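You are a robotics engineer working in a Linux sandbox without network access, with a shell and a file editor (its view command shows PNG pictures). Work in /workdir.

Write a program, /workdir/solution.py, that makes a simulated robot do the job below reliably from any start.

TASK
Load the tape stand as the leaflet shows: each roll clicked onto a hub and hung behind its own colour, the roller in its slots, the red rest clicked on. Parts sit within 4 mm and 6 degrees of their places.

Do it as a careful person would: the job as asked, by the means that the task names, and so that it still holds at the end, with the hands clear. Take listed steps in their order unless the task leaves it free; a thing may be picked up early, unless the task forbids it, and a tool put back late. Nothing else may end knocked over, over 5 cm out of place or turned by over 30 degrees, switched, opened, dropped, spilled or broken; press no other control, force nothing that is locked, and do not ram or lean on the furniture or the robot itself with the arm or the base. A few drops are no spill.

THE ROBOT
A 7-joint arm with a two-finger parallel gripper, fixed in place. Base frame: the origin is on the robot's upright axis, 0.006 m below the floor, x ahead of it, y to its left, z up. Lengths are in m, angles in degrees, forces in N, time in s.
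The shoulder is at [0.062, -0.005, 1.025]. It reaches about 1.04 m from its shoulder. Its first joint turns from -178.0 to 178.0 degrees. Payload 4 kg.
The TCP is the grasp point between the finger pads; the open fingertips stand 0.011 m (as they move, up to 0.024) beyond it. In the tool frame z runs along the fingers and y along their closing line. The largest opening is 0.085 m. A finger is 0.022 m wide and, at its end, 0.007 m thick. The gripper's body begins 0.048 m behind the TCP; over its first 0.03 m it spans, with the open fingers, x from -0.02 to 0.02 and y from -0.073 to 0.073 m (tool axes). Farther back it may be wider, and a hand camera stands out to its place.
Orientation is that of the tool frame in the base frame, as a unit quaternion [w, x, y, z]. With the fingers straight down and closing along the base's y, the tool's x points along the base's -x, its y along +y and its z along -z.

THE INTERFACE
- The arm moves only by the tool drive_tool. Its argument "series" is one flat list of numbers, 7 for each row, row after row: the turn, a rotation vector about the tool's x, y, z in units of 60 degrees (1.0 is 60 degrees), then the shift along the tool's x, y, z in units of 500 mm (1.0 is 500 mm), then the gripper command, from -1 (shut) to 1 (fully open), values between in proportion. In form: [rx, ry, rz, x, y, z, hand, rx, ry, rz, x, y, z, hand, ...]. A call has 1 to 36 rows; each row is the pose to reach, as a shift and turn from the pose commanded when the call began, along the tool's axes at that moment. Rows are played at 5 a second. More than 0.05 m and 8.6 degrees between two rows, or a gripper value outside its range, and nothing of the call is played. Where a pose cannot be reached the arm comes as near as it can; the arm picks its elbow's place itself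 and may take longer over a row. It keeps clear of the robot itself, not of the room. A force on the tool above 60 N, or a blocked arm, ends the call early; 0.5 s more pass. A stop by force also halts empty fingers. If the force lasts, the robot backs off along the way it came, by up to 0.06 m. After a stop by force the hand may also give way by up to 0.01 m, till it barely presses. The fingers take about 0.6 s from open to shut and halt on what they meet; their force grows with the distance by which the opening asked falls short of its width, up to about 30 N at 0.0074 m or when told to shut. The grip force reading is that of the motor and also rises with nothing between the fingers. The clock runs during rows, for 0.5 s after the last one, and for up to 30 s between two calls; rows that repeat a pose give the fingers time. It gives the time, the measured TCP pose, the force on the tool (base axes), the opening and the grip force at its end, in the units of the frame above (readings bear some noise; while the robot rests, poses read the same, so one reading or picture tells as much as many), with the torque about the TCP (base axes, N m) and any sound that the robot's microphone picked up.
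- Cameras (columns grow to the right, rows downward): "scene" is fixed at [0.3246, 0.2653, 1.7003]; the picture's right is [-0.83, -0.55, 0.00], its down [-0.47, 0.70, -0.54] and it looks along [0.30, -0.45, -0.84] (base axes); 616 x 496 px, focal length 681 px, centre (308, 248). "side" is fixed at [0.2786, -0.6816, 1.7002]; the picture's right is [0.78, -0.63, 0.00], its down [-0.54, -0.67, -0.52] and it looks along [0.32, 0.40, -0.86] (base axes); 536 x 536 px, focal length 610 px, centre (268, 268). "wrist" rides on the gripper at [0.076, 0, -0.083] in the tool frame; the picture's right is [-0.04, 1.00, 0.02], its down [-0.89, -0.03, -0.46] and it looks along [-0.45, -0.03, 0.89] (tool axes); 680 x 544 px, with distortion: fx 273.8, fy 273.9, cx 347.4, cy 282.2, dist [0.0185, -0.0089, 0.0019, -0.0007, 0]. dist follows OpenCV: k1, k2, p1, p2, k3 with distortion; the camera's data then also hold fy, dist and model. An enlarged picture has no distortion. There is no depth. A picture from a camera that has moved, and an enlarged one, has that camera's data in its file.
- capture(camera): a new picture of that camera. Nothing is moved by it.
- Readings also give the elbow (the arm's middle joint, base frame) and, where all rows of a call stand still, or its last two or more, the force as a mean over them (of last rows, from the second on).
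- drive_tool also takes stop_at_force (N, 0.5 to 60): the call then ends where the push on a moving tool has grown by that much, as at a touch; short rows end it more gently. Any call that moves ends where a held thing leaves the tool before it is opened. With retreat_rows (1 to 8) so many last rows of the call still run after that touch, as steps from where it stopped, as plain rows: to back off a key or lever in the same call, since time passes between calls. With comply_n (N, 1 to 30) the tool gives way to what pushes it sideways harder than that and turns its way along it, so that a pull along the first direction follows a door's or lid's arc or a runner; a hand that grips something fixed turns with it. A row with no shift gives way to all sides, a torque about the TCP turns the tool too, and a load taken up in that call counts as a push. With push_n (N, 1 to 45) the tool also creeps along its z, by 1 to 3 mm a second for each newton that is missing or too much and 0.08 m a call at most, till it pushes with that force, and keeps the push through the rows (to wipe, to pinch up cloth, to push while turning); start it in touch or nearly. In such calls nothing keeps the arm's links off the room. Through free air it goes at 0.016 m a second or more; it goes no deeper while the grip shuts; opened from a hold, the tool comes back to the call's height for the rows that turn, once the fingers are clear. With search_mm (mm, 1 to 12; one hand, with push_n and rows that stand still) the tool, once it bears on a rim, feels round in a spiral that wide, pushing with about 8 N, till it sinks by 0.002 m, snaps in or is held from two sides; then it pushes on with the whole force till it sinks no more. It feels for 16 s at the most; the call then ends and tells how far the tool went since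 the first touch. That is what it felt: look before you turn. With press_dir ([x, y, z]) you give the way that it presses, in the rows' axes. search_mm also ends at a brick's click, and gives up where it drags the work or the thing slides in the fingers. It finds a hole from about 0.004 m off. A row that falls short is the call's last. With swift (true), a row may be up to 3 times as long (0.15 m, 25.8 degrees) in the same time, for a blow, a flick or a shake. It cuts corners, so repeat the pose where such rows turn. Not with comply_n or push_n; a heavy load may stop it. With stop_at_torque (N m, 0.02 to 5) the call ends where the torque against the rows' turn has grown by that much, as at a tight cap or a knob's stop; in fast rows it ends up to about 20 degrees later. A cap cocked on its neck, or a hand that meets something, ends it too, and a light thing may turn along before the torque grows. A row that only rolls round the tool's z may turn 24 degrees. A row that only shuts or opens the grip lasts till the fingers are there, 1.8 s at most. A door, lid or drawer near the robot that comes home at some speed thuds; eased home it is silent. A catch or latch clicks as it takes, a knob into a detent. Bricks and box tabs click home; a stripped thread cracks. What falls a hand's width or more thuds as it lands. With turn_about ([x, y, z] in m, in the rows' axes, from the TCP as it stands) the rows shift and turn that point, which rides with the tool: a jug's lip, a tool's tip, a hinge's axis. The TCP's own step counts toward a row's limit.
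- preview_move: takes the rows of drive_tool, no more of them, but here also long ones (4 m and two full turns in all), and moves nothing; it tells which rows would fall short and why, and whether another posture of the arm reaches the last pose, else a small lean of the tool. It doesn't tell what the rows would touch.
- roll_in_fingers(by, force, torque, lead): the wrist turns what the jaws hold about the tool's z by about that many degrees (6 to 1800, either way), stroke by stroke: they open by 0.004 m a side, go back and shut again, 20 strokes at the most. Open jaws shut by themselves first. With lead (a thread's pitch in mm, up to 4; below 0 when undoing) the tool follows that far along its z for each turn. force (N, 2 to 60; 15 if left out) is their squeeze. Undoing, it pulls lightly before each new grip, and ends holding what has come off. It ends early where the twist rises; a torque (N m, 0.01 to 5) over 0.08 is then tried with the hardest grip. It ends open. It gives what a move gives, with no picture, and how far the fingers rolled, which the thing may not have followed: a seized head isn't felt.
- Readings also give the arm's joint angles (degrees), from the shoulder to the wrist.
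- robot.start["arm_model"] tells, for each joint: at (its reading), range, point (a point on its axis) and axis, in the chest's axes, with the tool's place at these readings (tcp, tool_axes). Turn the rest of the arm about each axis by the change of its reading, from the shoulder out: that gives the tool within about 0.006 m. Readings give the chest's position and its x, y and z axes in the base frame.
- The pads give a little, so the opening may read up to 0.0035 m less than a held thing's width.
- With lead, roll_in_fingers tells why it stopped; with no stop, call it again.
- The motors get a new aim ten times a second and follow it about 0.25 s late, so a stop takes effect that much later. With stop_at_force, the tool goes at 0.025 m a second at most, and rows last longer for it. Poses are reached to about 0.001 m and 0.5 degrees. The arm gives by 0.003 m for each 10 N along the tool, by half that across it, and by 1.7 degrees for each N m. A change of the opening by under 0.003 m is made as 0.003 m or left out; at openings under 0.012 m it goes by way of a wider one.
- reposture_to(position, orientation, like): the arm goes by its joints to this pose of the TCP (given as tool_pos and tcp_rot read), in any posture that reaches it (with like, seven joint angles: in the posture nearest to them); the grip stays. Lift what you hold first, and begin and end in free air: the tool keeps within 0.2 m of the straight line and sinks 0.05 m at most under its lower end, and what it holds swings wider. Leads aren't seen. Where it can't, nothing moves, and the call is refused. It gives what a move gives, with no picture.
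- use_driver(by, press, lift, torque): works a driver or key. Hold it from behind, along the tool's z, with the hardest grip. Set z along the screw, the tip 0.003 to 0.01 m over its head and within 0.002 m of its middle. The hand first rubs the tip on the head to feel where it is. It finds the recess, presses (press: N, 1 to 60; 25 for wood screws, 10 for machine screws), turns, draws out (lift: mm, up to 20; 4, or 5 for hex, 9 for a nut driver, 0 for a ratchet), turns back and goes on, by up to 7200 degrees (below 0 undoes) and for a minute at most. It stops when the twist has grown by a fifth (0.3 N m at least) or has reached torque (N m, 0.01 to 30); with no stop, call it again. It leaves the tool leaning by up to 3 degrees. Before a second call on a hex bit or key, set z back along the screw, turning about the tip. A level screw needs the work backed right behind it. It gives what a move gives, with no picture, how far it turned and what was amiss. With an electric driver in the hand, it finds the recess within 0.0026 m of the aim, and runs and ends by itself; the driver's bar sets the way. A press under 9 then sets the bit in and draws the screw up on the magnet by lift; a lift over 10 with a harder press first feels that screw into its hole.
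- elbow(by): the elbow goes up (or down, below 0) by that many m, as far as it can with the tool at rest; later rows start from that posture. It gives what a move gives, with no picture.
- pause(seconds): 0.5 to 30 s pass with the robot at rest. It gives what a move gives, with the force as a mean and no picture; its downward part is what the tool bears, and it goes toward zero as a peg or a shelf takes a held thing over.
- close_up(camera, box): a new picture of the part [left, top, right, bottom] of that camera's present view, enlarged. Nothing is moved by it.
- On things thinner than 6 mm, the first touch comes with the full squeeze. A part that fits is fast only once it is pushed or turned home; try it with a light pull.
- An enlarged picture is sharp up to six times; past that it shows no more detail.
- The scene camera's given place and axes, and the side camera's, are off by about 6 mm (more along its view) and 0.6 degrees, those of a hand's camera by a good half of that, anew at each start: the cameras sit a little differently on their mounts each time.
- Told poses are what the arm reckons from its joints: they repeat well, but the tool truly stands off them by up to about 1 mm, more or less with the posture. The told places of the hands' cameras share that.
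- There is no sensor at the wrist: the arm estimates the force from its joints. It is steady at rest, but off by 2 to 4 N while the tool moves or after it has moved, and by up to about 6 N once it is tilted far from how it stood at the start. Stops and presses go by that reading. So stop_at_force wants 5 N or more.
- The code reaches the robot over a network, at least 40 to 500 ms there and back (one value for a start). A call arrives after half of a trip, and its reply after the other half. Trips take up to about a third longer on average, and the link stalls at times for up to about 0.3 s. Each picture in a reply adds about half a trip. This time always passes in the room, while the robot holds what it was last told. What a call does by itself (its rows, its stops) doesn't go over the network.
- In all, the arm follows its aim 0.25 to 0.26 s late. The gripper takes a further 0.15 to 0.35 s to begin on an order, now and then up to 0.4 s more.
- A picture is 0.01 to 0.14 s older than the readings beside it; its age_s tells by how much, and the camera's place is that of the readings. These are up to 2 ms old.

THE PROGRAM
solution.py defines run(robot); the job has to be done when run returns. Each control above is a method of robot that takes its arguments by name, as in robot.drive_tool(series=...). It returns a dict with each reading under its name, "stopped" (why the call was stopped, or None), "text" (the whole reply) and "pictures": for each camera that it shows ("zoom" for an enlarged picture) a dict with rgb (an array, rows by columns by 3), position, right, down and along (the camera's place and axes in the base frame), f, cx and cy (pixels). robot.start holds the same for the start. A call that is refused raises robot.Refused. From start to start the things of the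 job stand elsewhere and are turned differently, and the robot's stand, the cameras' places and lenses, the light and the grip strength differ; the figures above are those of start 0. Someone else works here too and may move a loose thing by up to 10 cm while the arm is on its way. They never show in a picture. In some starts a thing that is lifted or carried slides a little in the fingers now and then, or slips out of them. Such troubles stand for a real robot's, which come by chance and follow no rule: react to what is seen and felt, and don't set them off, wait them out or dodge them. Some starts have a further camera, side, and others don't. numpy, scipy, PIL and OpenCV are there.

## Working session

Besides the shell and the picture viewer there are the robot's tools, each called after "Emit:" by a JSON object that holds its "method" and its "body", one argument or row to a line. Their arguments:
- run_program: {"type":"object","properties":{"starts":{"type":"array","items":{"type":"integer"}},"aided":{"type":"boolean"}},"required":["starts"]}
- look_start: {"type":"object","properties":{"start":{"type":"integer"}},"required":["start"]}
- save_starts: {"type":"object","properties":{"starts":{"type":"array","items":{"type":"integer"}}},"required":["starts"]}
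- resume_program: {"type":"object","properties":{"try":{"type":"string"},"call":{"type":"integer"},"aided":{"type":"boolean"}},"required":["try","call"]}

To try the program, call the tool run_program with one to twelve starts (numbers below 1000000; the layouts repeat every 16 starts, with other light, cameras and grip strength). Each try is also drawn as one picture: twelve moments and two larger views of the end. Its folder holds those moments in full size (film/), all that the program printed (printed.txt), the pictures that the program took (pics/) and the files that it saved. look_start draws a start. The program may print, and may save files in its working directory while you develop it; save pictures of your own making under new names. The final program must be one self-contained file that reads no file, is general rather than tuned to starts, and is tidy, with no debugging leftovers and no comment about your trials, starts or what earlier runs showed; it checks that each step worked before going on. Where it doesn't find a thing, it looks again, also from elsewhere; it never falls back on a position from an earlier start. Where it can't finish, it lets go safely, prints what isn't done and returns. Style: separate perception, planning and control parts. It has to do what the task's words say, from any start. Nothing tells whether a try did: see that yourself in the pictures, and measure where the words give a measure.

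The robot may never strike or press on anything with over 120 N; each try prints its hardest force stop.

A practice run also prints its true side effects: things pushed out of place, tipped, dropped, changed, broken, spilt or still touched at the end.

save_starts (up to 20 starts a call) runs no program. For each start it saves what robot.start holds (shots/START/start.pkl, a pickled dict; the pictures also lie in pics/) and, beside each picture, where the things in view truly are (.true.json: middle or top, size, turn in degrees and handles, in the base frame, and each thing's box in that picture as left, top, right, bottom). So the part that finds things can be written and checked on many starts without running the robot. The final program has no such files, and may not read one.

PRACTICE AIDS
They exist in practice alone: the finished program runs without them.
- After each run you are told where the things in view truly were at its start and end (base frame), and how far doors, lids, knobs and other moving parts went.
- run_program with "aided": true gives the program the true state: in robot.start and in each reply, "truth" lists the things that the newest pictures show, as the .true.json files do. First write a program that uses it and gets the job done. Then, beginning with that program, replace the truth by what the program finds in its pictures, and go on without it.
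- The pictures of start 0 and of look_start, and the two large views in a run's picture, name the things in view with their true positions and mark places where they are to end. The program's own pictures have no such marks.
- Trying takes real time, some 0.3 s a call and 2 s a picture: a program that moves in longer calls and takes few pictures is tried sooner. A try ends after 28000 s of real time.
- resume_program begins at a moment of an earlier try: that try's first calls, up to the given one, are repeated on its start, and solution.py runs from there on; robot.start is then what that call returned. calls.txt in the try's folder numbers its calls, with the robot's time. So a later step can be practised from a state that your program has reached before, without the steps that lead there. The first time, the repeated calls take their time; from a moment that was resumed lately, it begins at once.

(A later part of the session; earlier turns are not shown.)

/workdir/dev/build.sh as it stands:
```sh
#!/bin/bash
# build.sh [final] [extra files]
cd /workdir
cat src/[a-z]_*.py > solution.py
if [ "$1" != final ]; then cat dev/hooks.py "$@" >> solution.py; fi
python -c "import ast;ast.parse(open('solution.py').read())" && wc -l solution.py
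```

Emit:
{"method": "run_program", "body": {
  "starts": [3032,130,131,132,133,134,135,137,139,141,142,143]
}}

```text
start 3032: the program ran to its end; ended at 532 s after 334 calls; force stops 0; side effects: none; picture: runs/022_start3032/film.png
truly, at the start (base frame, m): tape hub middle [0.61, -0.076, 0.876], turned -88.0 degrees; tape hub middle [0.608, 0.013, 0.876], turned -88.0 degrees; tape hub middle [0.605, 0.102, 0.876], turned -175.0 degrees; guide roller middle [0.613, -0.569, 0.865], turned 2.0 degrees; pink marking tape roll middle [0.718, 0.022, 0.86], turned -125.0 degrees; green marking tape roll middle [0.72, 0.098, 0.86], turned -116.0 degrees; orange marking tape roll middle [0.723, -0.08, 0.86], turned -74.0 degrees; red tape rest middle [0.733, -0.629, 0.858], turned 99.0 degrees
truly, at the end (base frame, m): tape hub middle [0.709, -0.341, 0.908], turned 2.0 degrees; tape hub middle [0.708, -0.272, 0.908], turned -178.0 degrees; tape hub middle [0.705, -0.205, 0.908], turned -178.0 degrees; guide roller middle [0.649, -0.274, 0.894], turned 1.0 degrees; pink marking tape roll middle [0.705, -0.205, 0.908], turned -178.0 degrees; green marking tape roll middle [0.708, -0.272, 0.908], turned -178.0 degrees; orange marking tape roll middle [0.709, -0.341, 0.908], turned 2.0 degrees; red tape rest middle [0.615, -0.275, 0.898], turned 91.0 degrees; tape stand base middle [0.663, -0.274, 0.884], turned -88.0 degrees; tape stand parts board middle [0.678, -0.274, 0.85], turned -88.0 degrees; tape stand leaflet middle [0.948, -0.257, 0.981], turned -88.0 degrees
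Trying again: the fingers did not get hold of the pink.
Trying again: the roller slipped out of the fingers.
The tape stand is loaded.

start 130: the program ran to its end; ended at 449 s after 271 calls; force stops 0; side effects: none; picture: runs/022_start130/film.png
truly, at the start (base frame, m): tape hub middle [0.57, 0.075, 0.872], turned -86.0 degrees; tape hub middle [0.564, 0.16, 0.872], turned -86.0 degrees; tape hub middle [0.557, 0.244, 0.872], turned -86.0 degrees; guide roller middle [0.596, -0.394, 0.862], turned 4.0 degrees; pink marking tape roll middle [0.693, 0.074, 0.857], turned 110.0 degrees; green marking tape roll middle [0.675, 0.182, 0.857], turned 7.0 degrees; orange marking tape roll middle [0.664, 0.255, 0.857], turned -121.0 degrees; red tape rest middle [0.699, -0.439, 0.855], turned 103.0 degrees; tape stand base middle [0.629, -0.111, 0.88], turned -86.0 degrees
truly, at the end (base frame, m): tape hub middle [0.677, -0.171, 0.903], turned 4.0 degrees; tape hub middle [0.671, -0.107, 0.903], turned -175.0 degrees; tape hub middle [0.667, -0.043, 0.903], turned -175.0 degrees; guide roller middle [0.617, -0.112, 0.889], turned 4.0 degrees; pink marking tape roll middle [0.667, -0.043, 0.903], turned -175.0 degrees; green marking tape roll middle [0.671, -0.107, 0.903], turned 5.0 degrees; orange marking tape roll middle [0.677, -0.171, 0.903], turned -176.0 degrees; red tape rest middle [0.584, -0.114, 0.893], turned 95.0 degrees; tape stand base middle [0.629, -0.111, 0.88], turned -86.0 degrees; tape stand parts board middle [0.644, -0.11, 0.848], turned -86.0 degrees; tape stand leaflet middle [0.921, -0.093, 0.994], turned -90.0 degrees
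The tape stand is loaded.

start 131: the program ran to its end; ended at 666 s after 335 calls; force stops 0; side effects: none; picture: runs/022_start131/film.png
truly, at the start (base frame, m): tape hub middle [0.589, -0.037, 0.75], turned -113.0 degrees; tape hub middle [0.568, 0.067, 0.749], turned 42.0 degrees; tape hub middle [0.591, 0.111, 0.75], turned -91.0 degrees; guide roller middle [0.575, -0.447, 0.741], turned -1.0 degrees; pink marking tape roll middle [0.699, -0.062, 0.736], turned 101.0 degrees; green marking tape roll middle [0.68, 0.044, 0.736], turned 134.0 degrees; orange marking tape roll middle [0.688, 0.116, 0.736], turned -47.0 degrees; red tape rest middle [0.679, -0.478, 0.735], turned -131.0 degrees; tape stand base middle [0.626, -0.204, 0.756], turned -91.0 degrees
truly, at the end (base frame, m): tape hub middle [0.663, -0.26, 0.777], turned 179.0 degrees; tape hub middle [0.664, -0.203, 0.777], turned 179.0 degrees; tape hub middle [0.665, -0.148, 0.777], turned 179.0 degrees; guide roller middle [0.614, -0.203, 0.764], turned -1.0 degrees; pink marking tape roll middle [0.665, -0.148, 0.777], turned 179.0 degrees; green marking tape roll middle [0.664, -0.203, 0.777], turned 179.0 degrees; orange marking tape roll middle [0.663, -0.26, 0.777], turned -1.0 degrees; red tape rest middle [0.587, -0.203, 0.768], turned -91.0 degrees; tape stand base middle [0.626, -0.204, 0.756], turned -91.0 degrees; tape stand parts board middle [0.639, -0.204, 0.728], turned -91.0 degrees; tape stand leaflet middle [0.899, -0.306, 0.839], turned -93.0 degrees
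Trying again: the roller slipped out of the fingers.
The tape stand is loaded.

start 132: the program ran to its end; ended at 554 s after 298 calls; force stops 0; side effects: none; picture: runs/022_start132/film.png
truly, at the start (base frame, m): tape hub middle [0.644, -0.114, 0.772], turned -92.0 degrees; tape hub middle [0.646, -0.027, 0.772], turned -91.0 degrees; tape hub middle [0.648, 0.061, 0.772], turned -91.0 degrees; guide roller middle [0.621, -0.597, 0.762], turned -2.0 degrees; pink marking tape roll middle [0.763, 0.046, 0.756], turned 119.0 degrees; green marking tape roll middle [0.749, -0.038, 0.756], turned -7.0 degrees; orange marking tape roll middle [0.76, -0.11, 0.756], turned 128.0 degrees; red tape rest middle [0.742, -0.668, 0.754], turned -103.0 degrees
truly, at the end (base frame, m): tape hub middle [0.727, -0.377, 0.804], turned -2.0 degrees; tape hub middle [0.729, -0.312, 0.804], turned -1.0 degrees; tape hub middle [0.731, -0.246, 0.804], turned -2.0 degrees; guide roller middle [0.671, -0.31, 0.789], turned -2.0 degrees; pink marking tape roll middle [0.731, -0.246, 0.804], turned 178.0 degrees; green marking tape roll middle [0.729, -0.312, 0.804], turned -1.0 degrees; orange marking tape roll middle [0.727, -0.377, 0.804], turned 179.0 degrees; red tape rest middle [0.639, -0.309, 0.794], turned -92.0 degrees; tape stand base middle [0.685, -0.311, 0.78], turned -91.0 degrees; tape stand parts board middle [0.7, -0.311, 0.747], turned -92.0 degrees; tape stand leaflet middle [0.975, -0.231, 0.863], turned -90.0 degrees
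The tape stand is loaded.

start 133: the program ran to its end; ended at 436 s after 280 calls; force stops 0; side effects: none; picture: runs/022_start133/film.png
truly, at the start (base frame, m): tape hub middle [0.609, 0.156, 0.871], turned -79.0 degrees; tape hub middle [0.593, 0.241, 0.871], turned -79.0 degrees; tape hub middle [0.577, 0.326, 0.871], turned -79.0 degrees; guide roller middle [0.687, -0.316, 0.862], turned 11.0 degrees; pink marking tape roll middle [0.707, 0.189, 0.856], turned 102.0 degrees; green marking tape roll middle [0.707, 0.356, 0.856], turned -101.0 degrees; orange marking tape roll middle [0.7, 0.261, 0.856], turned 118.0 degrees; red tape rest middle [0.816, -0.397, 0.854], turned 129.0 degrees
truly, at the end (base frame, m): tape hub middle [0.745, -0.081, 0.903], turned -169.0 degrees; tape hub middle [0.734, -0.017, 0.903], turned -169.0 degrees; tape hub middle [0.721, 0.047, 0.903], turned -169.0 degrees; guide roller middle [0.676, -0.027, 0.889], turned 11.0 degrees; pink marking tape roll middle [0.721, 0.047, 0.903], turned -169.0 degrees; green marking tape roll middle [0.734, -0.017, 0.903], turned -169.0 degrees; orange marking tape roll middle [0.745, -0.081, 0.903], turned 11.0 degrees; red tape rest middle [0.645, -0.034, 0.893], turned 101.0 degrees; tape stand base middle [0.69, -0.025, 0.879], turned -79.0 degrees; tape stand parts board middle [0.705, -0.023, 0.847], turned -79.0 degrees; tape stand leaflet middle [0.968, 0.024, 0.98], turned -80.0 degrees
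The tape stand is loaded.

start 134: the program ran to its end; ended at 601 s after 295 calls; force stops 0; side effects: none; picture: runs/022_start134/film.png
truly, at the start (base frame, m): tape hub middle [0.542, 0.077, 0.696], turned -84.0 degrees; tape hub middle [0.535, 0.155, 0.696], turned -84.0 degrees; tape hub middle [0.527, 0.233, 0.696], turned -84.0 degrees; guide roller middle [0.575, -0.355, 0.687], turned 6.0 degrees; pink marking tape roll middle [0.656, 0.239, 0.682], turned -50.0 degrees; green marking tape roll middle [0.664, 0.096, 0.682], turned 40.0 degrees; orange marking tape roll middle [0.63, 0.167, 0.682], turned -158.0 degrees; red tape rest middle [0.656, -0.376, 0.681], turned -119.0 degrees; tape stand base middle [0.6, -0.093, 0.703], turned -84.0 degrees
truly, at the end (base frame, m): tape hub middle [0.646, -0.148, 0.725], turned 6.0 degrees; tape hub middle [0.64, -0.089, 0.725], turned -175.0 degrees; tape hub middle [0.635, -0.03, 0.725], turned -174.0 degrees; guide roller middle [0.589, -0.095, 0.712], turned 5.0 degrees; pink marking tape roll middle [0.635, -0.03, 0.725], turned -174.0 degrees; green marking tape roll middle [0.64, -0.089, 0.725], turned 5.0 degrees; orange marking tape roll middle [0.646, -0.148, 0.725], turned -174.0 degrees; red tape rest middle [0.559, -0.097, 0.716], turned 96.0 degrees; tape stand base middle [0.6, -0.093, 0.703], turned -84.0 degrees; tape stand parts board middle [0.614, -0.092, 0.674], turned -84.0 degrees; tape stand leaflet middle [0.855, -0.04, 0.79], turned -82.0 degrees
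Trying again: the green slipped out of the fingers.
The tape stand is loaded.

start 135: the program ran to its end; ended at 530 s after 319 calls; force stops 0; side effects: none; picture: runs/022_start135/film.png
truly, at the start (base frame, m): tape hub middle [0.602, 0.046, 0.791], turned -94.0 degrees; tape hub middle [0.607, 0.131, 0.791], turned -94.0 degrees; tape hub middle [0.613, 0.216, 0.791], turned -94.0 degrees; guide roller middle [0.562, -0.424, 0.781], turned -4.0 degrees; pink marking tape roll middle [0.724, 0.114, 0.776], turned 177.0 degrees; green marking tape roll middle [0.743, 0.224, 0.776], turned 86.0 degrees; orange marking tape roll middle [0.712, 0.031, 0.776], turned 83.0 degrees; red tape rest middle [0.692, -0.431, 0.774], turned 103.0 degrees
truly, at the end (base frame, m): tape hub middle [0.673, -0.213, 0.822], turned -4.0 degrees; tape hub middle [0.678, -0.15, 0.822], turned 176.0 degrees; tape hub middle [0.682, -0.086, 0.822], turned 177.0 degrees; guide roller middle [0.622, -0.147, 0.808], turned 176.0 degrees; pink marking tape roll middle [0.682, -0.086, 0.822], turned 177.0 degrees; green marking tape roll middle [0.678, -0.15, 0.822], turned -4.0 degrees; orange marking tape roll middle [0.673, -0.213, 0.822], turned 176.0 degrees; red tape rest middle [0.59, -0.144, 0.812], turned -94.0 degrees; tape stand base middle [0.635, -0.147, 0.799], turned -94.0 degrees; tape stand parts board middle [0.65, -0.148, 0.767], turned -94.0 degrees; tape stand leaflet middle [0.928, -0.204, 0.879], turned -88.0 degrees
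Trying again: the roller slipped out of the fingers.
The tape stand is loaded.

start 137: the program ran to its end; ended at 462 s after 310 calls; force stops 0; side effects: none; picture: runs/022_start137/film.png
truly, at the start (base frame, m): tape hub middle [0.65, -0.084, 0.759], turned -97.0 degrees; tape hub middle [0.66, -0.008, 0.759], turned -97.0 degrees; tape hub middle [0.669, 0.068, 0.759], turned -97.0 degrees; guide roller middle [0.59, -0.504, 0.75], turned -7.0 degrees; pink marking tape roll middle [0.754, 0.067, 0.745], turned 100.0 degrees; green marking tape roll middle [0.756, -0.11, 0.745], turned -32.0 degrees; orange marking tape roll middle [0.765, -0.01, 0.745], turned 172.0 degrees; red tape rest middle [0.685, -0.509, 0.744], turned 46.0 degrees; tape stand base middle [0.67, -0.259, 0.766], turned -97.0 degrees; tape stand parts board middle [0.683, -0.261, 0.737], turned -97.0 degrees
truly, at the end (base frame, m): tape hub middle [0.701, -0.321, 0.787], turned -7.0 degrees; tape hub middle [0.708, -0.263, 0.787], turned -7.0 degrees; tape hub middle [0.716, -0.206, 0.787], turned 173.0 degrees; guide roller middle [0.659, -0.258, 0.774], turned -7.0 degrees; pink marking tape roll middle [0.716, -0.206, 0.787], turned 173.0 degrees; green marking tape roll middle [0.708, -0.263, 0.787], turned -7.0 degrees; orange marking tape roll middle [0.701, -0.321, 0.787], turned 173.0 degrees; red tape rest middle [0.629, -0.254, 0.778], turned -97.0 degrees; tape stand base middle [0.67, -0.259, 0.766], turned -97.0 degrees; tape stand parts board middle [0.683, -0.261, 0.737], turned -97.0 degrees; tape stand leaflet middle [0.939, -0.289, 0.852], turned -98.0 degrees
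The tape stand is loaded.

start 139: the program ran to its end; ended at 591 s after 332 calls; force stops 0; side effects: none; picture: runs/022_start139/film.png
truly, at the start (base frame, m): tape hub middle [0.596, -0.158, 0.856], turned -52.0 degrees; tape hub middle [0.609, -0.074, 0.856], turned -99.0 degrees; tape hub middle [0.622, 0.011, 0.856], turned -120.0 degrees; guide roller middle [0.511, -0.622, 0.846], turned -9.0 degrees; pink marking tape roll middle [0.748, -0.019, 0.841], turned -77.0 degrees; green marking tape roll middle [0.709, -0.106, 0.841], turned 92.0 degrees; orange marking tape roll middle [0.706, -0.198, 0.841], turned -35.0 degrees; red tape rest middle [0.584, -0.714, 0.84], turned 29.0 degrees; tape stand base middle [0.61, -0.353, 0.864], turned -99.0 degrees; tape stand parts board middle [0.625, -0.355, 0.832], turned -99.0 degrees
truly, at the end (base frame, m): tape hub middle [0.643, -0.423, 0.888], turned -9.0 degrees; tape hub middle [0.652, -0.359, 0.888], turned -9.0 degrees; tape hub middle [0.663, -0.296, 0.888], turned 171.0 degrees; guide roller middle [0.597, -0.35, 0.874], turned -9.0 degrees; pink marking tape roll middle [0.663, -0.296, 0.888], turned -9.0 degrees; green marking tape roll middle [0.652, -0.359, 0.888], turned 171.0 degrees; orange marking tape roll middle [0.643, -0.423, 0.888], turned -9.0 degrees; red tape rest middle [0.566, -0.346, 0.878], turned 81.0 degrees; tape stand base middle [0.61, -0.353, 0.864], turned -99.0 degrees; tape stand parts board middle [0.625, -0.356, 0.832], turned -99.0 degrees; tape stand leaflet middle [0.878, -0.507, 0.955], turned -96.0 degrees
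The tape stand is loaded.

start 141: the program ran to its end; ended at 542 s after 308 calls; force stops 0; side effects: none; picture: runs/022_start141/film.png
truly, at the start (base frame, m): tape hub middle [0.57, -0.183, 0.691], turned -102.0 degrees; tape hub middle [0.586, -0.11, 0.691], turned -102.0 degrees; tape hub middle [0.601, -0.036, 0.691], turned -102.0 degrees; guide roller middle [0.478, -0.589, 0.682], turned -12.0 degrees; pink marking tape roll middle [0.663, -0.19, 0.678], turned 124.0 degrees; green marking tape roll middle [0.691, -0.036, 0.678], turned -178.0 degrees; orange marking tape roll middle [0.683, -0.116, 0.678], turned 17.0 degrees; red tape rest middle [0.571, -0.595, 0.676], turned -98.0 degrees; tape stand base middle [0.576, -0.356, 0.698], turned -102.0 degrees; tape stand parts board middle [0.589, -0.359, 0.67], turned -102.0 degrees
truly, at the end (base frame, m): tape hub middle [0.602, -0.419, 0.719], turned -12.0 degrees; tape hub middle [0.613, -0.363, 0.719], turned -12.0 degrees; tape hub middle [0.625, -0.308, 0.719], turned 168.0 degrees; guide roller middle [0.565, -0.353, 0.706], turned -12.0 degrees; pink marking tape roll middle [0.625, -0.308, 0.719], turned 168.0 degrees; green marking tape roll middle [0.613, -0.363, 0.719], turned 168.0 degrees; orange marking tape roll middle [0.602, -0.419, 0.719], turned -12.0 degrees; red tape rest middle [0.537, -0.348, 0.71], turned -102.0 degrees; tape stand base middle [0.576, -0.356, 0.698], turned -102.0 degrees; tape stand parts board middle [0.589, -0.359, 0.67], turned -102.0 degrees; tape stand leaflet middle [0.843, -0.395, 0.775], turned -103.0 degrees
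Trying again: the pink slipped out of the fingers.
The tape stand is loaded.

start 142: the program ran to its end; ended at 561 s after 347 calls; force stops 0; side effects: none; picture: runs/022_start142/film.png
truly, at the start (base frame, m): tape hub middle [0.602, 0.004, 0.782], turned 100.0 degrees; tape hub middle [0.608, 0.091, 0.782], turned 73.0 degrees; tape hub middle [0.613, 0.178, 0.782], turned -43.0 degrees; guide roller middle [0.56, -0.475, 0.772], turned -4.0 degrees; pink marking tape roll middle [0.724, 0.069, 0.766], turned 155.0 degrees; green marking tape roll middle [0.713, -0.02, 0.766], turned -124.0 degrees; orange marking tape roll middle [0.708, 0.184, 0.766], turned -40.0 degrees; red tape rest middle [0.656, -0.554, 0.765], turned -138.0 degrees; tape stand base middle [0.635, -0.193, 0.79], turned -94.0 degrees; tape stand parts board middle [0.65, -0.194, 0.757], turned -94.0 degrees
truly, at the end (base frame, m): tape hub middle [0.674, -0.261, 0.814], turned 176.0 degrees; tape hub middle [0.679, -0.196, 0.814], turned -4.0 degrees; tape hub middle [0.683, -0.13, 0.814], turned -4.0 degrees; guide roller middle [0.622, -0.192, 0.799], turned 176.0 degrees; pink marking tape roll middle [0.683, -0.13, 0.814], turned 176.0 degrees; green marking tape roll middle [0.679, -0.196, 0.814], turned 176.0 degrees; orange marking tape roll middle [0.674, -0.261, 0.814], turned -4.0 degrees; red tape rest middle [0.589, -0.19, 0.804], turned 86.0 degrees; tape stand base middle [0.635, -0.193, 0.79], turned -94.0 degrees; tape stand parts board middle [0.651, -0.194, 0.757], turned -94.0 degrees; tape stand leaflet middle [0.925, -0.186, 0.887], turned -96.0 degrees
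Trying again: the pink does not go into its seat as it is held.
The tape stand is loaded.

start 143: the program ran to its end; ended at 511 s after 284 calls; force stops 0; side effects: none; picture: runs/022_start143/film.png
truly, at the start (base frame, m): tape hub middle [0.576, 0.1, 0.776], turned -82.0 degrees; tape hub middle [0.564, 0.185, 0.776], turned -82.0 degrees; tape hub middle [0.551, 0.269, 0.776], turned -82.0 degrees; guide roller middle [0.633, -0.367, 0.766], turned 8.0 degrees; pink marking tape roll middle [0.711, 0.102, 0.761], turned -174.0 degrees; green marking tape roll middle [0.696, 0.194, 0.761], turned 55.0 degrees; orange marking tape roll middle [0.653, 0.307, 0.761], turned -113.0 degrees; red tape rest middle [0.795, -0.364, 0.76], turned -30.0 degrees; tape stand base middle [0.647, -0.081, 0.784], turned -82.0 degrees
truly, at the end (base frame, m): tape hub middle [0.699, -0.138, 0.808], turned 8.0 degrees; tape hub middle [0.69, -0.075, 0.808], turned -172.0 degrees; tape hub middle [0.68, -0.011, 0.808], turned -172.0 degrees; guide roller middle [0.635, -0.084, 0.794], turned 8.0 degrees; pink marking tape roll middle [0.68, -0.011, 0.808], turned -172.0 degrees; green marking tape roll middle [0.69, -0.075, 0.808], turned 8.0 degrees; orange marking tape roll middle [0.699, -0.138, 0.808], turned -172.0 degrees; red tape rest middle [0.603, -0.088, 0.798], turned -82.0 degrees; tape stand base middle [0.647, -0.081, 0.784], turned -82.0 degrees; tape stand parts board middle [0.662, -0.079, 0.752], turned -82.0 degrees; tape stand leaflet middle [0.921, -0.014, 0.879], turned -84.0 degrees
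The tape stand is loaded.
```

```bash
cd /workdir && cat > dev/margins.sh <<'EOF'
#!/bin/bash
cd /workdir/runs
for k in "identify OK" "load sup" "seat sup" "seated " "calib"; do grep -H "$k" $1*/log.txt | sed -E 's/^[0-9]+_start//; s#/log.txt:# #' | awk '{for(i=1;i<NF;i++) if($i=="sup") print $(i+1), $0}' | sort -n | head -${2:-2} | cut -d' ' -f2- | cut -c1-140; done
grep -H -E "cpu [0-9]{2,}\.[0-9]" $1*/log.txt | awk '$NF>25' | sed -E 's/^[0-9]+_start//; s#/log.txt:# #' | cut -c1-140 | head -5
grep -H "worst" $1*/log.txt | awk '{print $NF,$1}' | sort -rn | head -2
grep -H -E "REFUSED|Traceback|route None|plan_grip None|press False" $1*/log.txt | cut -c1-140 | head
EOF
chmod +x dev/margins.sh; dev/margins.sh '02[12]'; dev/build.sh dev/chaos.py
```

```text
135 [241 412s] identify OK 7 sup 0.64 roller/ [ -73.4 -167.5    9. ] tilt 90.0 hd -8.3 cpu 1.8
3032 [30 51s] identify OK 5 sup 0.68 hub/ [-47.3 288.2  27.7] tilt 0.0 hd -14.0 cpu 1.8
132 [233 436s] load sup 0.58 slid [-0.1 -0.3 -0.4] 0.1deg roller/ [-13.8  -0.5  43.2] tilt 90.4 hd -90.0 w 18.5 cpu 4.7
130 [220 368s] load sup 0.65 slid [-0.9  1.8 -0.5] 0.2deg roller/ [-14.5   0.9  85.6] tilt 90.0 hd 90.1 w 17.6 cpu 4.4
139 [88 167s] seat sup 0.74 [ 0.   0.1 -0.2] [-0.2  0.2 -0.1]
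135 [297 501s] seat sup 0.75 [-0.2  0.  -0.2] [0.  0.1 0. ]
134 [294 596s] seated True sup 0.70 [ 0.3 -1.2 -0.1] roller/ [-12.2  -1.2  37.9] tilt 90.0 hd -90.2
141 [308 538s] seated True sup 0.71 [ 0.1 -0.1 -0.1] rest/ [-40.   -0.1  40. ] tilt 90.0 hd 89.9 up 0.3
3032 [9 14s] calib 2 sup 0.75 [  21.9 -258.4 1193. ] scale -0.0312 [291.9 401.5  42.9] [ 1.6  0.6 10.1] worst 18.84
130 [21 44s] calib 5 sup 0.79 [ 630.2 -107.5  851.2] scale 0.9887 [-5.9 -0.3  1.3] [-0.   0.1 -0.4] worst 0.94
18.84 021_start3032/log.txt:[9
1.10 021_start3046/log.txt:[20
021_start3032/log.txt:[1 0s] REFUSED reposture_to it found no way there; nothing moved
021_start3046/log.txt:[282 492s] press False (-0.1:-4,-1,8) (-0.1:-4,-2,13) (-0.1:-5,-0,17) (-0.2:-5,-1,22) (-0.2:-5,-1,25) (-0.4:-5,-1,30) 
022_start139/log.txt:[299 532s] press False (0.0:-3,1,13) (-0.1:-4,1,15) (-0.1:-0,0,16) (-0.3:-5,0,24) (-0.3:-0,2,21) (-0.5:-4,3,27) (-0.5:-
022_start3032/log.txt:[1 0s] REFUSED reposture_to it found no way there; nothing moved
2102 solution.py
```

Emit:
{"method": "run_program", "body": {
  "starts": [5,2,10,14,7,16],
  "aided": true
}}

```text
start 5: the program ran to its end; ended at 694 s after 410 calls; force stops 0; side effects: none; picture: runs/023_start5/film.png
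truly, at the start (base frame, m): tape hub middle [0.609, 0.156, 0.871], turned -79.0 degrees; tape hub middle [0.593, 0.241, 0.871], turned -79.0 degrees; tape hub middle [0.577, 0.326, 0.871], turned -79.0 degrees; guide roller middle [0.687, -0.316, 0.862], turned 11.0 degrees; pink marking tape roll middle [0.707, 0.189, 0.856], turned 102.0 degrees; green marking tape roll middle [0.707, 0.356, 0.856], turned -101.0 degrees; orange marking tape roll middle [0.7, 0.261, 0.856], turned 118.0 degrees; red tape rest middle [0.816, -0.397, 0.854], turned 129.0 degrees; tape stand base middle [0.69, -0.025, 0.879], turned -79.0 degrees; tape stand parts board middle [0.705, -0.023, 0.847], turned -79.0 degrees
truly, at the end (base frame, m): tape hub middle [0.745, -0.081, 0.903], turned -170.0 degrees; tape hub middle [0.734, -0.017, 0.903], turned 10.0 degrees; tape hub middle [0.721, 0.047, 0.903], turned -170.0 degrees; guide roller middle [0.677, -0.028, 0.889], turned 10.0 degrees; pink marking tape roll middle [0.721, 0.047, 0.903], turned 10.0 degrees; green marking tape roll middle [0.734, -0.017, 0.903], turned -170.0 degrees; orange marking tape roll middle [0.745, -0.081, 0.903], turned -170.0 degrees; red tape rest middle [0.646, -0.033, 0.893], turned -80.0 degrees; tape stand base middle [0.691, -0.025, 0.879], turned -80.0 degrees; tape stand parts board middle [0.705, -0.023, 0.847], turned -79.0 degrees; tape stand leaflet middle [0.968, 0.024, 0.98], turned -80.0 degrees
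The tape stand is loaded.

start 2: the program ran to its end; ended at 752 s after 405 calls; force stops 0; side effects: none; picture: runs/023_start2/film.png
truly, at the start (base frame, m): tape hub middle [0.57, 0.075, 0.872], turned -86.0 degrees; tape hub middle [0.564, 0.16, 0.872], turned -86.0 degrees; tape hub middle [0.557, 0.244, 0.872], turned -86.0 degrees; guide roller middle [0.596, -0.394, 0.862], turned 4.0 degrees; pink marking tape roll middle [0.693, 0.074, 0.857], turned 110.0 degrees; green marking tape roll middle [0.675, 0.182, 0.857], turned 8.0 degrees; orange marking tape roll middle [0.664, 0.255, 0.857], turned -121.0 degrees; red tape rest middle [0.699, -0.439, 0.855], turned 103.0 degrees; tape stand base middle [0.629, -0.111, 0.88], turned -86.0 degrees; tape stand parts board middle [0.644, -0.11, 0.848], turned -86.0 degrees
truly, at the end (base frame, m): tape hub middle [0.677, -0.171, 0.903], turned 4.0 degrees; tape hub middle [0.673, -0.109, 0.903], turned 4.0 degrees; tape hub middle [0.668, -0.043, 0.903], turned 4.0 degrees; guide roller middle [0.617, -0.112, 0.889], turned -176.0 degrees; pink marking tape roll middle [0.668, -0.043, 0.903], turned 4.0 degrees; green marking tape roll middle [0.673, -0.109, 0.903], turned -176.0 degrees; orange marking tape roll middle [0.677, -0.171, 0.903], turned -176.0 degrees; red tape rest middle [0.584, -0.114, 0.893], turned 94.0 degrees; tape stand base middle [0.629, -0.111, 0.88], turned -86.0 degrees; tape stand parts board middle [0.644, -0.11, 0.848], turned -86.0 degrees; tape stand leaflet middle [0.921, -0.093, 0.994], turned -90.0 degrees
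The tape stand is loaded.

start 10: the program ran to its end; ended at 654 s after 409 calls; force stops 0; side effects: none; picture: runs/023_start10/film.png
truly, at the start (base frame, m): tape hub middle [0.625, 0.173, 0.786], turned -80.0 degrees; tape hub middle [0.611, 0.251, 0.786], turned -80.0 degrees; tape hub middle [0.597, 0.33, 0.786], turned -5.0 degrees; guide roller middle [0.692, -0.261, 0.777], turned 10.0 degrees; pink marking tape roll middle [0.711, 0.261, 0.772], turned -103.0 degrees; green marking tape roll middle [0.685, 0.349, 0.772], turned 165.0 degrees; orange marking tape roll middle [0.75, 0.187, 0.772], turned 180.0 degrees; red tape rest middle [0.777, -0.272, 0.77], turned 69.0 degrees
truly, at the end (base frame, m): tape hub middle [0.747, -0.046, 0.815], turned 10.0 degrees; tape hub middle [0.737, 0.013, 0.815], turned -170.0 degrees; tape hub middle [0.726, 0.071, 0.815], turned 10.0 degrees; guide roller middle [0.686, 0.004, 0.802], turned 10.0 degrees; pink marking tape roll middle [0.726, 0.071, 0.815], turned -170.0 degrees; green marking tape roll middle [0.737, 0.013, 0.815], turned -170.0 degrees; orange marking tape roll middle [0.747, -0.046, 0.815], turned -170.0 degrees; red tape rest middle [0.656, -0.001, 0.806], turned 100.0 degrees; tape stand base middle [0.697, 0.006, 0.793], turned -80.0 degrees; tape stand parts board middle [0.711, 0.008, 0.763], turned -80.0 degrees; tape stand leaflet middle [0.958, 0.06, 0.877], turned -81.0 degrees
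The tape stand is loaded.

start 14: the program ran to its end; ended at 798 s after 377 calls; force stops 0; side effects: none; picture: runs/023_start14/film.png
truly, at the start (base frame, m): tape hub middle [0.602, 0.004, 0.782], turned 100.0 degrees; tape hub middle [0.608, 0.091, 0.782], turned 73.0 degrees; tape hub middle [0.613, 0.178, 0.782], turned -43.0 degrees; guide roller middle [0.56, -0.475, 0.772], turned -4.0 degrees; pink marking tape roll middle [0.724, 0.069, 0.766], turned 155.0 degrees; green marking tape roll middle [0.713, -0.02, 0.766], turned -124.0 degrees; orange marking tape roll middle [0.708, 0.184, 0.766], turned -40.0 degrees; red tape rest middle [0.656, -0.554, 0.765], turned -138.0 degrees; tape stand base middle [0.635, -0.193, 0.79], turned -94.0 degrees; tape stand parts board middle [0.65, -0.194, 0.757], turned -94.0 degrees
truly, at the end (base frame, m): tape hub middle [0.684, -0.131, 0.814], turned -4.0 degrees; tape hub middle [0.814, -0.077, 0.765], turned -96.0 degrees; tape hub middle [0.679, -0.196, 0.814], turned 176.0 degrees; guide roller middle [0.56, -0.475, 0.772], turned -4.0 degrees; pink marking tape roll middle [0.684, -0.131, 0.814], turned -4.0 degrees; green marking tape roll middle [0.679, -0.196, 0.814], turned -4.0 degrees; orange marking tape roll middle [0.708, 0.184, 0.766], turned -40.0 degrees; red tape rest middle [0.656, -0.554, 0.765], turned -138.0 degrees; tape stand base middle [0.635, -0.193, 0.79], turned -94.0 degrees; tape stand parts board middle [0.65, -0.194, 0.757], turned -94.0 degrees; tape stand leaflet middle [0.925, -0.186, 0.887], turned -96.0 degrees
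Not done: orange, roller, rest.

start 7: the program ran to its end; ended at 1241 s after 670 calls; force stops 0; side effects: none; picture: runs/023_start7/film.png
truly, at the start (base frame, m): tape hub middle [0.602, 0.046, 0.791], turned -94.0 degrees; tape hub middle [0.607, 0.131, 0.791], turned -94.0 degrees; tape hub middle [0.613, 0.216, 0.791], turned -94.0 degrees; guide roller middle [0.562, -0.424, 0.781], turned -4.0 degrees; pink marking tape roll middle [0.724, 0.114, 0.776], turned 177.0 degrees; green marking tape roll middle [0.743, 0.224, 0.776], turned 86.0 degrees; orange marking tape roll middle [0.712, 0.031, 0.776], turned 83.0 degrees; red tape rest middle [0.692, -0.431, 0.774], turned 103.0 degrees; tape stand base middle [0.635, -0.147, 0.799], turned -94.0 degrees; tape stand parts board middle [0.65, -0.148, 0.767], turned -94.0 degrees
truly, at the end (base frame, m): tape hub middle [0.673, -0.214, 0.822], turned -4.0 degrees; tape hub middle [0.678, -0.15, 0.822], turned -3.0 degrees; tape hub middle [0.682, -0.086, 0.822], turned -4.0 degrees; guide roller middle [0.622, -0.147, 0.808], turned -4.0 degrees; pink marking tape roll middle [0.682, -0.086, 0.822], turned -4.0 degrees; green marking tape roll middle [0.678, -0.15, 0.822], turned 177.0 degrees; orange marking tape roll middle [0.673, -0.214, 0.822], turned 176.0 degrees; red tape rest middle [0.647, -0.439, 0.775], turned 175.0 degrees; tape stand base middle [0.635, -0.147, 0.799], turned -94.0 degrees; tape stand parts board middle [0.65, -0.148, 0.767], turned -94.0 degrees; tape stand leaflet middle [0.928, -0.204, 0.879], turned -88.0 degrees
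Not done: rest.

start 16: the program ran to its end; ended at 821 s after 414 calls; force stops 0; side effects: none; picture: runs/023_start16/film.png
truly, at the start (base frame, m): tape hub middle [0.644, -0.155, 0.728], turned -96.0 degrees; tape hub middle [0.652, -0.081, 0.728], turned -96.0 degrees; tape hub middle [0.661, -0.007, 0.728], turned -176.0 degrees; guide roller middle [0.59, -0.565, 0.719], turned -6.0 degrees; pink marking tape roll middle [0.734, -0.169, 0.714], turned -99.0 degrees; green marking tape roll middle [0.744, -0.091, 0.714], turned 141.0 degrees; orange marking tape roll middle [0.779, -0.01, 0.714], turned -100.0 degrees; red tape rest middle [0.646, -0.628, 0.713], turned 63.0 degrees; tape stand base middle [0.665, -0.325, 0.734], turned -96.0 degrees; tape stand parts board middle [0.679, -0.327, 0.706], turned -96.0 degrees
truly, at the end (base frame, m): tape hub middle [0.697, -0.385, 0.755], turned -6.0 degrees; tape hub middle [0.704, -0.33, 0.755], turned 174.0 degrees; tape hub middle [0.71, -0.273, 0.755], turned -7.0 degrees; guide roller middle [0.655, -0.323, 0.743], turned -6.0 degrees; pink marking tape roll middle [0.71, -0.273, 0.755], turned 173.0 degrees; green marking tape roll middle [0.704, -0.33, 0.755], turned -6.0 degrees; orange marking tape roll middle [0.697, -0.385, 0.755], turned -6.0 degrees; red tape rest middle [0.627, -0.321, 0.746], turned -96.0 degrees; tape stand base middle [0.666, -0.325, 0.734], turned -96.0 degrees; tape stand parts board middle [0.679, -0.327, 0.706], turned -96.0 degrees; tape stand leaflet middle [0.924, -0.285, 0.811], turned -100.0 degrees
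The tape stand is loaded.
```

```bash
cd /workdir/runs && grep -A4 "press False" 021_start3046/log.txt 022_start139/log.txt -h | cut -c1-260; echo; grep -E "STAGED|Trying|plan_grip|OK.*hub" 023_start14/log.txt | cut -c1-130 | uniq -f2 | head -24; echo; grep -A32 "STAGED.*rest" 023_start7/log.txt | grep -v -E "STEP|surveyed" | cut -c1-175
```

```text
[282 492s] press False (-0.1:-4,-1,8) (-0.1:-4,-2,13) (-0.1:-5,-0,17) (-0.2:-5,-1,22) (-0.2:-5,-1,25) (-0.4:-5,-1,30) (-1.0:-6,-1,33) (-0.2:-4,-1,6)
[284 497s] plan_tamping cost 0.1 tilt 0 camhd -84 hold [ 0.   0.  30.9] open 0 skew 0 q [-11.  48.  -0.  93.   0.  38. -73.] cpu 0.0
[287 501s] closed 0.0 F [ 0.3 -3.7 -1.2]
[288 505s] NOTE drive_tool ['stopped in row 16: the force on the tool changed by as much as was ask'] F [0.8, -1.0, 0.6] w 0.0
[288 505s] feel [-0.2  0.2  2. ] 0.48deg F [ 0.8 -1.   0.6]
--
[299 532s] press False (0.0:-3,1,13) (-0.1:-4,1,15) (-0.1:-0,0,16) (-0.3:-5,0,24) (-0.3:-0,2,21) (-0.5:-4,3,27) (-0.5:-2,0,29) (-1.3:-3,0,34) (-0.5:-2,2,8)
[301 536s] plan_tamping cost 0.1 tilt 0 camhd 81 hold [ 0.   0.  31.5] open 0 skew 0 q [-34.  48.  -0.  59.  -0.  73. 115.] cpu 0.0
[308 556s] closed 0.0 F [ 1.7 -0.1  3.1]
[309 559s] feel [0.4 0.2 1.3] 0.16deg F [ 0.4 -0.5  4.5]
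[320 572s] NOTE drive_tool ['heard: snap'] F [-2.0, 1.3, 38.8] w 0.0

[39 61s] identify OK 5 sup 0.78 hub/ [-46.8 368.3  27.3] tilt 0.0 hd 3.5 ERR [ 1.8 -1.3  2.2] Ttilt 0 cpu 2.0
[40 61s] identify OK 5 sup 0.74 hub/ [-46.8 282.   26.9] tilt 0.0 hd 171.8 ERR [ 0.7 -0.4  1.7] Ttilt 0 cpu 2.0
[41 61s] identify OK 5 sup 0.78 hub/ [-46.9 195.6  26.9] tilt 0.0 hd 163.2 ERR [0.7 0.4 1.8] Ttilt 0 cpu 2.4
[42 61s] plan_grip cost 0.0 tilt 0 camhd 0 hold [ 0.   0.  11.9] open 72 skew 0 q [ 6. 64.  0. 48.  0. 67. -6.] cpu 0.0
[54 96s] STAGED RELEASE 0.98 roll/pink [-73.  368.9  89.9] tilt 0.2 hd 137.1 ERR [-135.4  110.1   80.8] Ttilt 0
[56 99s] PRINT Trying again: the pink slipped out of the fingers.
[61 102s] plan_grip cost 1.0 tilt 47 camhd -169 hold [-7.1  0.  14.1] open 72 skew 0 q [ 43.  47.   0. 120. 108.  42.  37.] cpu 0.
[79 140s] PRINT Trying again: the seat is not where it was.
[98 177s] identify OK 5 sup 0.81 hub/ [-45.2 276.5  27.5] tilt 0.0 hd 151.7 ERR [ 1.9 -5.9  2.3] Ttilt 0 cpu 0.2
[100 177s] plan_grip cost 0.0 tilt 0 camhd -0 hold [ 0.   0.  16.4] open 39 skew 0 q [ 9. 48.  0. 81.  0. 51. -9.] cpu 0.1
[104 195s] identify OK 1 sup 0.85 hub/ [-46.9 282.1  26.3] tilt 0.0 hd -6.9 ERR [ 0.6 -0.3  1.1] Ttilt 0 cpu 0.2
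[104 195s] plan_grip cost 0.0 tilt 0 camhd -0 hold [ 0.   0.  16.4] open 39 skew 0 q [  9.  48.   0.  81.  -0.  51. -10.] cpu 0.1
[106 196s] identify OK 1 sup 0.85 hub/ [-47.1 281.8  26.2] tilt 0.0 hd 7.3 ERR [ 0.4 -0.6  1. ] Ttilt 0 cpu 0.2
[115 208s] STAGED RELEASE 0.77 hub/ [-67.8 350.5  83.4] tilt 0.3 hd 66.0 ERR [-21.4 -17.6  58.3] Ttilt 0
[117 211s] PRINT Trying again: the hub slipped out of the fingers.
[117 211s] plan_grip cost 0.0 tilt 0 camhd 45 hold [ 0.   0.  11.9] open 72 skew 0 q [-32.  64.  -0.  49.  -0.  67.  77.] cpu 0.0
[147 255s] plan_grip cost 1.1 tilt 55 camhd -99 hold [-7.7  0.   5.4] open 72 skew 0 q [  24.   71.    0.   59.   43.   89. -140.]
[161 282s] STAGED RELEASE 0.96 spool/pink [ 32.2  78.2 123.4] tilt 87.8 hd -89.1 ERR [  71.6 -122.1   98.2] Ttilt 0
[163 284s] PRINT Trying again: the pink slipped out of the fingers.
[168 290s] identify OK 5 sup 0.76 hub/ [-45.4 365.9  27.9] tilt 0.0 hd 3.1 ERR [ 3.  -3.8  2.7] Ttilt 0 cpu 1.8
[169 290s] plan_grip cost 0.4 tilt 34 camhd -46 hold [8.  0.  3.9] open 72 skew 0 q [-27.  53.  -0.  88. -11.  72. -12.] cpu 0.1
[195 340s] plan_grip cost 0.0 tilt 0 camhd 0 hold [ 0.   0.  11.9] open 72 skew 0 q [-2. 62. -0. 54.  0. 64.  2.] cpu 0.0
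[226 384s] plan_grip cost 1.0 tilt 55 camhd -79 hold [-7.7  0.   5.4] open 72 skew 0 q [  41.   74.    0.   49.   45.   91. -134.]
[239 406s] STAGED RELEASE 0.48 spool/green [-34.4 200.3 145.4] tilt 50.6 hd -64.4 ERR [   1.5 -169.8  120.2] Ttilt 0

[353 646s] STAGED RELEASE 0.99 rest/ [-47.1  -4.9  91.4] tilt 90.4 hd 87.9 up 0.9 ERR [-103.8  281.9   84.1] Ttilt 0
[355 649s] PRINT Trying again: the rest slipped out of the fingers.
[361 660s] identify no 1 sup 0.36 rest/ [-49.    7.   46.8] tilt 90.0 hd 90.0 up 0.0 ERR [24.1  6.9 18.5] Ttilt 90 cpu 0.5
[366 670s] identify no 1 sup -0.98 rest/ [  74.1 -269.4    7.9] tilt 90.0 hd 108.2 up 0.0 ERR [ 128.2 -277.2  -20.4] Ttilt 90 cpu 0.2
[367 670s] identify OK 1 sup 0.55 rest/ [-54.9  -8.5  44.7] tilt 91.0 hd 89.8 up 10.4 ERR [17.2 -8.1 16.4] Ttilt 90 cpu 0.7
[367 670s] plan_grip cost 0.2 tilt 10 camhd 86 hold [ 0.  19.9 18.2] open 32 skew 0 q [-15.  38.  -0.  98.  -2.  34. 102.] cpu 1.3
[371 679s] identify no 7 sup -0.52 rest/ [-57.6 -18.9  48. ] tilt 95.7 hd 88.1 up 8.9 ERR [ 13.8 -18.4  19.7] Ttilt 90 cpu 2.1
[371 679s] PRINT Trying again: the rest is not where it was.
[377 691s] identify no 1 sup 0.24 rest/ [-50.1  -1.6  45.6] tilt 90.0 hd 89.9 up 0.0 ERR [22.5 -1.6 17.3] Ttilt 90 cpu 0.5
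[382 701s] identify no 1 sup -0.96 rest/ [  73.6 -274.     7.9] tilt 90.0 hd 106.7 up 0.0 ERR [ 127.4 -281.8  -20.4] Ttilt 90 cpu 0.2
[383 701s] identify no 1 sup 0.41 rest/ [-55.9  -8.7  44.7] tilt 90.0 hd 88.8 up 0.3 ERR [16.3 -8.3 16.5] Ttilt 90 cpu 0.5
[390 721s] identify no 1 sup -0.54 rest/ [-55.5  -3.4  44.6] tilt 89.9 hd 88.8 up 0.2 ERR [17.  -3.  16.3] Ttilt 90 cpu 0.6
[395 733s] identify no 1 sup -1.00 rest/ [  78.5 -277.     7.9] tilt 90.0 hd 106.0 up 0.0 ERR [ 132.1 -285.1  -20.3] Ttilt 90 cpu 0.2
[396 733s] identify no 1 sup 0.30 rest/ [-43.9  -5.1  43.7] tilt 90.1 hd 90.0 up 0.1 ERR [28.4 -5.5 15.5] Ttilt 90 cpu 0.4
[400 740s] identify no 1 sup -0.68 rest/ [-42.2  -9.   46.1] tilt 90.0 hd 89.9 up 0.0 ERR [29.9 -9.5 17.9] Ttilt 90 cpu 0.4
[404 746s] identify OK 24 sup 0.72 rest/ [-73.2   3.9  28.7] tilt 90.0 hd 89.0 up 90.0 ERR [-0.2  5.5  0.5] Ttilt 90 cpu 9.8
[404 746s] plan_grip None
[404 746s] plan_grip cost 0.1 tilt 0 camhd 85 hold [26.9 19.9  0. ] open 30 skew 0 q [-13.  42.  -0.  89.  -0.  49.  98.] cpu 0.1
[409 767s] identify OK 7 sup 0.76 rest/ [-73.3  -1.4  28.7] tilt 90.0 hd 88.8 up 90.0 ERR [-0.6  0.2  0.5] Ttilt 90 cpu 1.7
[409 767s] plan_grip cost 0.1 tilt 0 camhd 85 hold [26.9 19.9  0. ] open 30 skew 0 q [-14.  42.  -0.  89.  -0.  49.  99.] cpu 0.1
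[411 771s] identify OK 7 sup 0.81 rest/ [-73.1  -1.8  28.7] tilt 90.0 hd 88.7 up 90.0 ERR [-0.4 -0.2  0.5] Ttilt 90 cpu 0.5
[416 779s] feel [-0.  -0.6  0.3] 0.20deg F [ 1.3  0.5 -0.2]
[417 781s] closed 16.0 F [1.2 0.5 0.4]
```

```bash
cd /workdir/runs && sed -n '/^\[417/,$p' 023_start7/log.txt | grep -E "Trying|load|OK|feel|placing|plan_grip" | cut -c1-150 | head -34; echo; sed -n '/^\[239/,$p' 023_start14/log.txt | grep -E "Trying|hub" | cut -c1-130 | uniq -f2 | head -12; tail -5 023_start14/log.txt | cut -c1-130
```

```text
[418 783s] plan_placing cost 4.4 tilt 51 camhd -4 hold [26.9 19.9  0. ] open 23 skew 0 q [-15.  69.  -0.  57.  61.  61. -24.] cpu 0.0
[423 793s] load sup 0.90 slid [ 0.7  0.3 -1.1] 0.9deg rest/ [  30.6 -278.5   60.6] tilt 89.3 hd 0.3 up 145.0 ERR [-0.8 -0.3  0.4] Ttilt 141 w 16.0 cpu
[425 800s] feel [ 0.2  0.  -0.3] 0.42deg F [2.1 1.1 1.2]
[427 803s] feel [ 0.2  1.  -0.2] 0.00deg F [1.6 1.5 1.4]
[428 805s] PRINT Trying again: the rest could not go to its seat as it lay.
[434 813s] identify OK 24 sup 0.94 rest/ [  29.3 -289.2    9. ] tilt 90.0 hd 178.7 up 90.0 ERR [-0.8  0.1  0.7] Ttilt 90 cpu 0.4
[434 813s] plan_grip None
[434 813s] plan_grip cost 0.1 tilt 15 camhd -5 hold [27.5 15.6  0. ] open 30 skew 0 q [-40.  65.  -0.  45. -10.  59.  39.] cpu 0.1
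[438 822s] identify OK 7 sup 0.93 rest/ [  28.4 -288.9    9. ] tilt 90.0 hd 178.7 up 90.0 ERR [-1.7  0.4  0.7] Ttilt 90 cpu 0.2
[443 830s] feel [ 0.6 -1.  -0.6] 0.43deg F [ 0.8  0.3 -0.1]
[445 834s] plan_placing cost 4.4 tilt 53 camhd 8 hold [27.5 15.6  0. ] open 23 skew 0 q [-18.  61.  -0.  80.  86.  42. -49.] cpu 0.0
[450 843s] load sup 0.89 slid [ 1.1 -0.3 -0.6] 0.1deg rest/ [  30.8 -277.9   59.5] tilt 89.7 hd 0.3 up 141.2 ERR [-0.6  0.2  0.3] Ttilt 141 w 16.0 cpu
[452 849s] feel [ 0.8 -0.1 -0.3] 0.25deg F [1.7 1.4 1.4]
[454 852s] feel [-0.3 -0.1  0. ] 0.00deg F [2.6 2.1 1.8]
[455 854s] PRINT Trying again: the rest could not go to its seat as it lay.
[462 864s] identify OK 24 sup 0.95 rest/ [  30.9 -289.9    9. ] tilt 90.0 hd -179.3 up 90.0 ERR [-0.3  0.3  0.7] Ttilt 90 cpu 0.4
[462 864s] plan_grip None
[462 864s] plan_grip cost 0.1 tilt 15 camhd -3 hold [27.5 15.6  0. ] open 30 skew 0 q [-40.  65.  -0.  43. -10.  60.  41.] cpu 0.1
[466 873s] identify OK 7 sup 0.93 rest/ [  29.7 -289.6    9. ] tilt 90.0 hd -179.3 up 90.0 ERR [-1.4  0.6  0.7] Ttilt 90 cpu 0.2
[471 882s] feel [-0.1  0.1 -0.3] 0.07deg F [ 0.5  1.6 -0.4]
[473 885s] plan_placing cost 4.4 tilt 53 camhd 8 hold [27.5 15.6  0. ] open 23 skew 0 q [-18.  61.  -0.  80.  86.  42. -49.] cpu 0.0
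[478 894s] load sup 0.89 slid [ 1.6 -0.2 -0.5] 0.7deg rest/ [  31.4 -278.9   60.3] tilt 89.5 hd 0.8 up 142.0 ERR [-1.   0.2  0.1] Ttilt 141 w 16.0 cpu
[480 900s] feel [ 0.1 -0.1  0.4] 0.32deg F [2.6 2.2 1. ]
[482 903s] feel [0.5 0.  0.1] 0.00deg F [2.9 1.3 1.9]
[483 905s] PRINT Trying again: the rest could not go to its seat as it lay.
[490 915s] identify OK 24 sup 0.94 rest/ [  29.4 -281.6    9. ] tilt 90.0 hd -178.6 up 90.0 ERR [-2.2  0.7  0.7] Ttilt 90 cpu 0.5
[490 915s] plan_grip None
[490 915s] plan_grip cost 0.1 tilt 15 camhd -2 hold [27.5 15.6  0. ] open 30 skew 0 q [-39.  64.  -0.  46. -10.  59.  41.] cpu 0.1
[494 924s] identify OK 7 sup 0.93 rest/ [  29.  -281.5    9. ] tilt 90.0 hd -178.6 up 90.0 ERR [-2.6  0.8  0.7] Ttilt 90 cpu 0.2
[499 932s] feel [ 0.8  0.  -0.2] 0.29deg F [0.5 0.3 0.6]
[501 936s] PRINT Trying again: the rest slipped out of the fingers.
[507 943s] identify OK 24 sup 0.93 rest/ [  30.5 -281.8    9. ] tilt 90.0 hd -178.8 up 90.0 ERR [-0.2  0.3  0.7] Ttilt 90 cpu 0.5
[507 943s] plan_grip None
[507 943s] plan_grip cost 0.1 tilt 15 camhd -3 hold [27.5 15.6  0. ] open 30 skew 0 q [-39.  64.  -0.  45. -10.  59.  41.] cpu 0.1

[241 409s] PRINT Trying again: the green slipped out of the fingers.
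[247 416s] identify OK 5 sup 0.78 hub/ [-141.3  351.6    2.5] tilt 107.7 hd -87.6 ERR [ 1.3 -0.4  1.4] Ttilt 107 cpu 1.9
[247 416s] surveyed ['orange', 'roller', 'rest', 'green', 'hub'] cpu 7.5
[280 478s] identify OK 1 sup 0.80 hub/ [-142.4  351.5    2.4] tilt 107.4 hd -87.5 ERR [ 0.2 -0.5  1.2] Ttilt 107 cpu 0.5
[293 506s] load sup 0.85 slid [ 0.1 -0.3 -0.2] 0.2deg hub/ [ 30.4 284.7  68. ] tilt 47.8 hd 89.8 ERR [-0.  -2.   0.8] Ttilt 48 w 3
[297 514s] PRINT Trying again: the hub could not go to its seat as it lay.
[304 525s] identify no 12 sup 0.06 hub/ [121.5 163.6  21.6] tilt 36.0 hd 137.5 ERR [-45.5  37.9  13.4] Ttilt 37 cpu 2.7
[305 525s] identify no 12 sup 0.32 hub/ [ 46.6 377.8  19.7] tilt 0.1 hd 87.5 ERR [-105.4  256.8   11.5] Ttilt 37 cpu 2.8
[306 525s] identify no 12 sup 0.21 hub/ [ 55.9 118.3  41.3] tilt 36.0 hd 119.9 ERR [ 15.9  51.2 -15.9] Ttilt 90 cpu 3.0
[307 525s] identify no 12 sup 0.34 hub/ [-130.4 -110.    12.4] tilt 61.2 hd -179.9 ERR [-180.7  -98.7  -44.8] Ttilt 90 cpu 2.7
[308 525s] identify no 1 sup 0.09 hub/ [-136.6  357.6    1.3] tilt 111.5 hd -102.0 ERR [-159.6  303.2  -55.8] Ttilt 90 cpu 0.2
[309 525s] identify no 1 sup 0.00 hub/ [ -0.2 326.3  21.6] tilt 36.0 hd 44.9 ERR [-155.7  208.5   13.4] Ttilt 37 cpu 0.2
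[372 778s] PRINT Trying again: the hub could not go to its seat as it lay.
[376 797s] seated True sup 0.85 [ 0.3 -1.6  1.9] spool/pink [43.9 64.1 58.6] tilt 90.0 hd -90.0 ERR [ 0.2 -2.   1.5] Ttilt 90
[377 797s] seated True sup 0.82 [-0.6  0.1  2.9] spool/green [42.9  0.1 59.6] tilt 89.7 hd -90.1 ERR [-0.2 -0.8  2.4] Ttilt 90
[377 797s] PRINT Not done: orange, roller, rest.
[377 797s] END cpu 226
```

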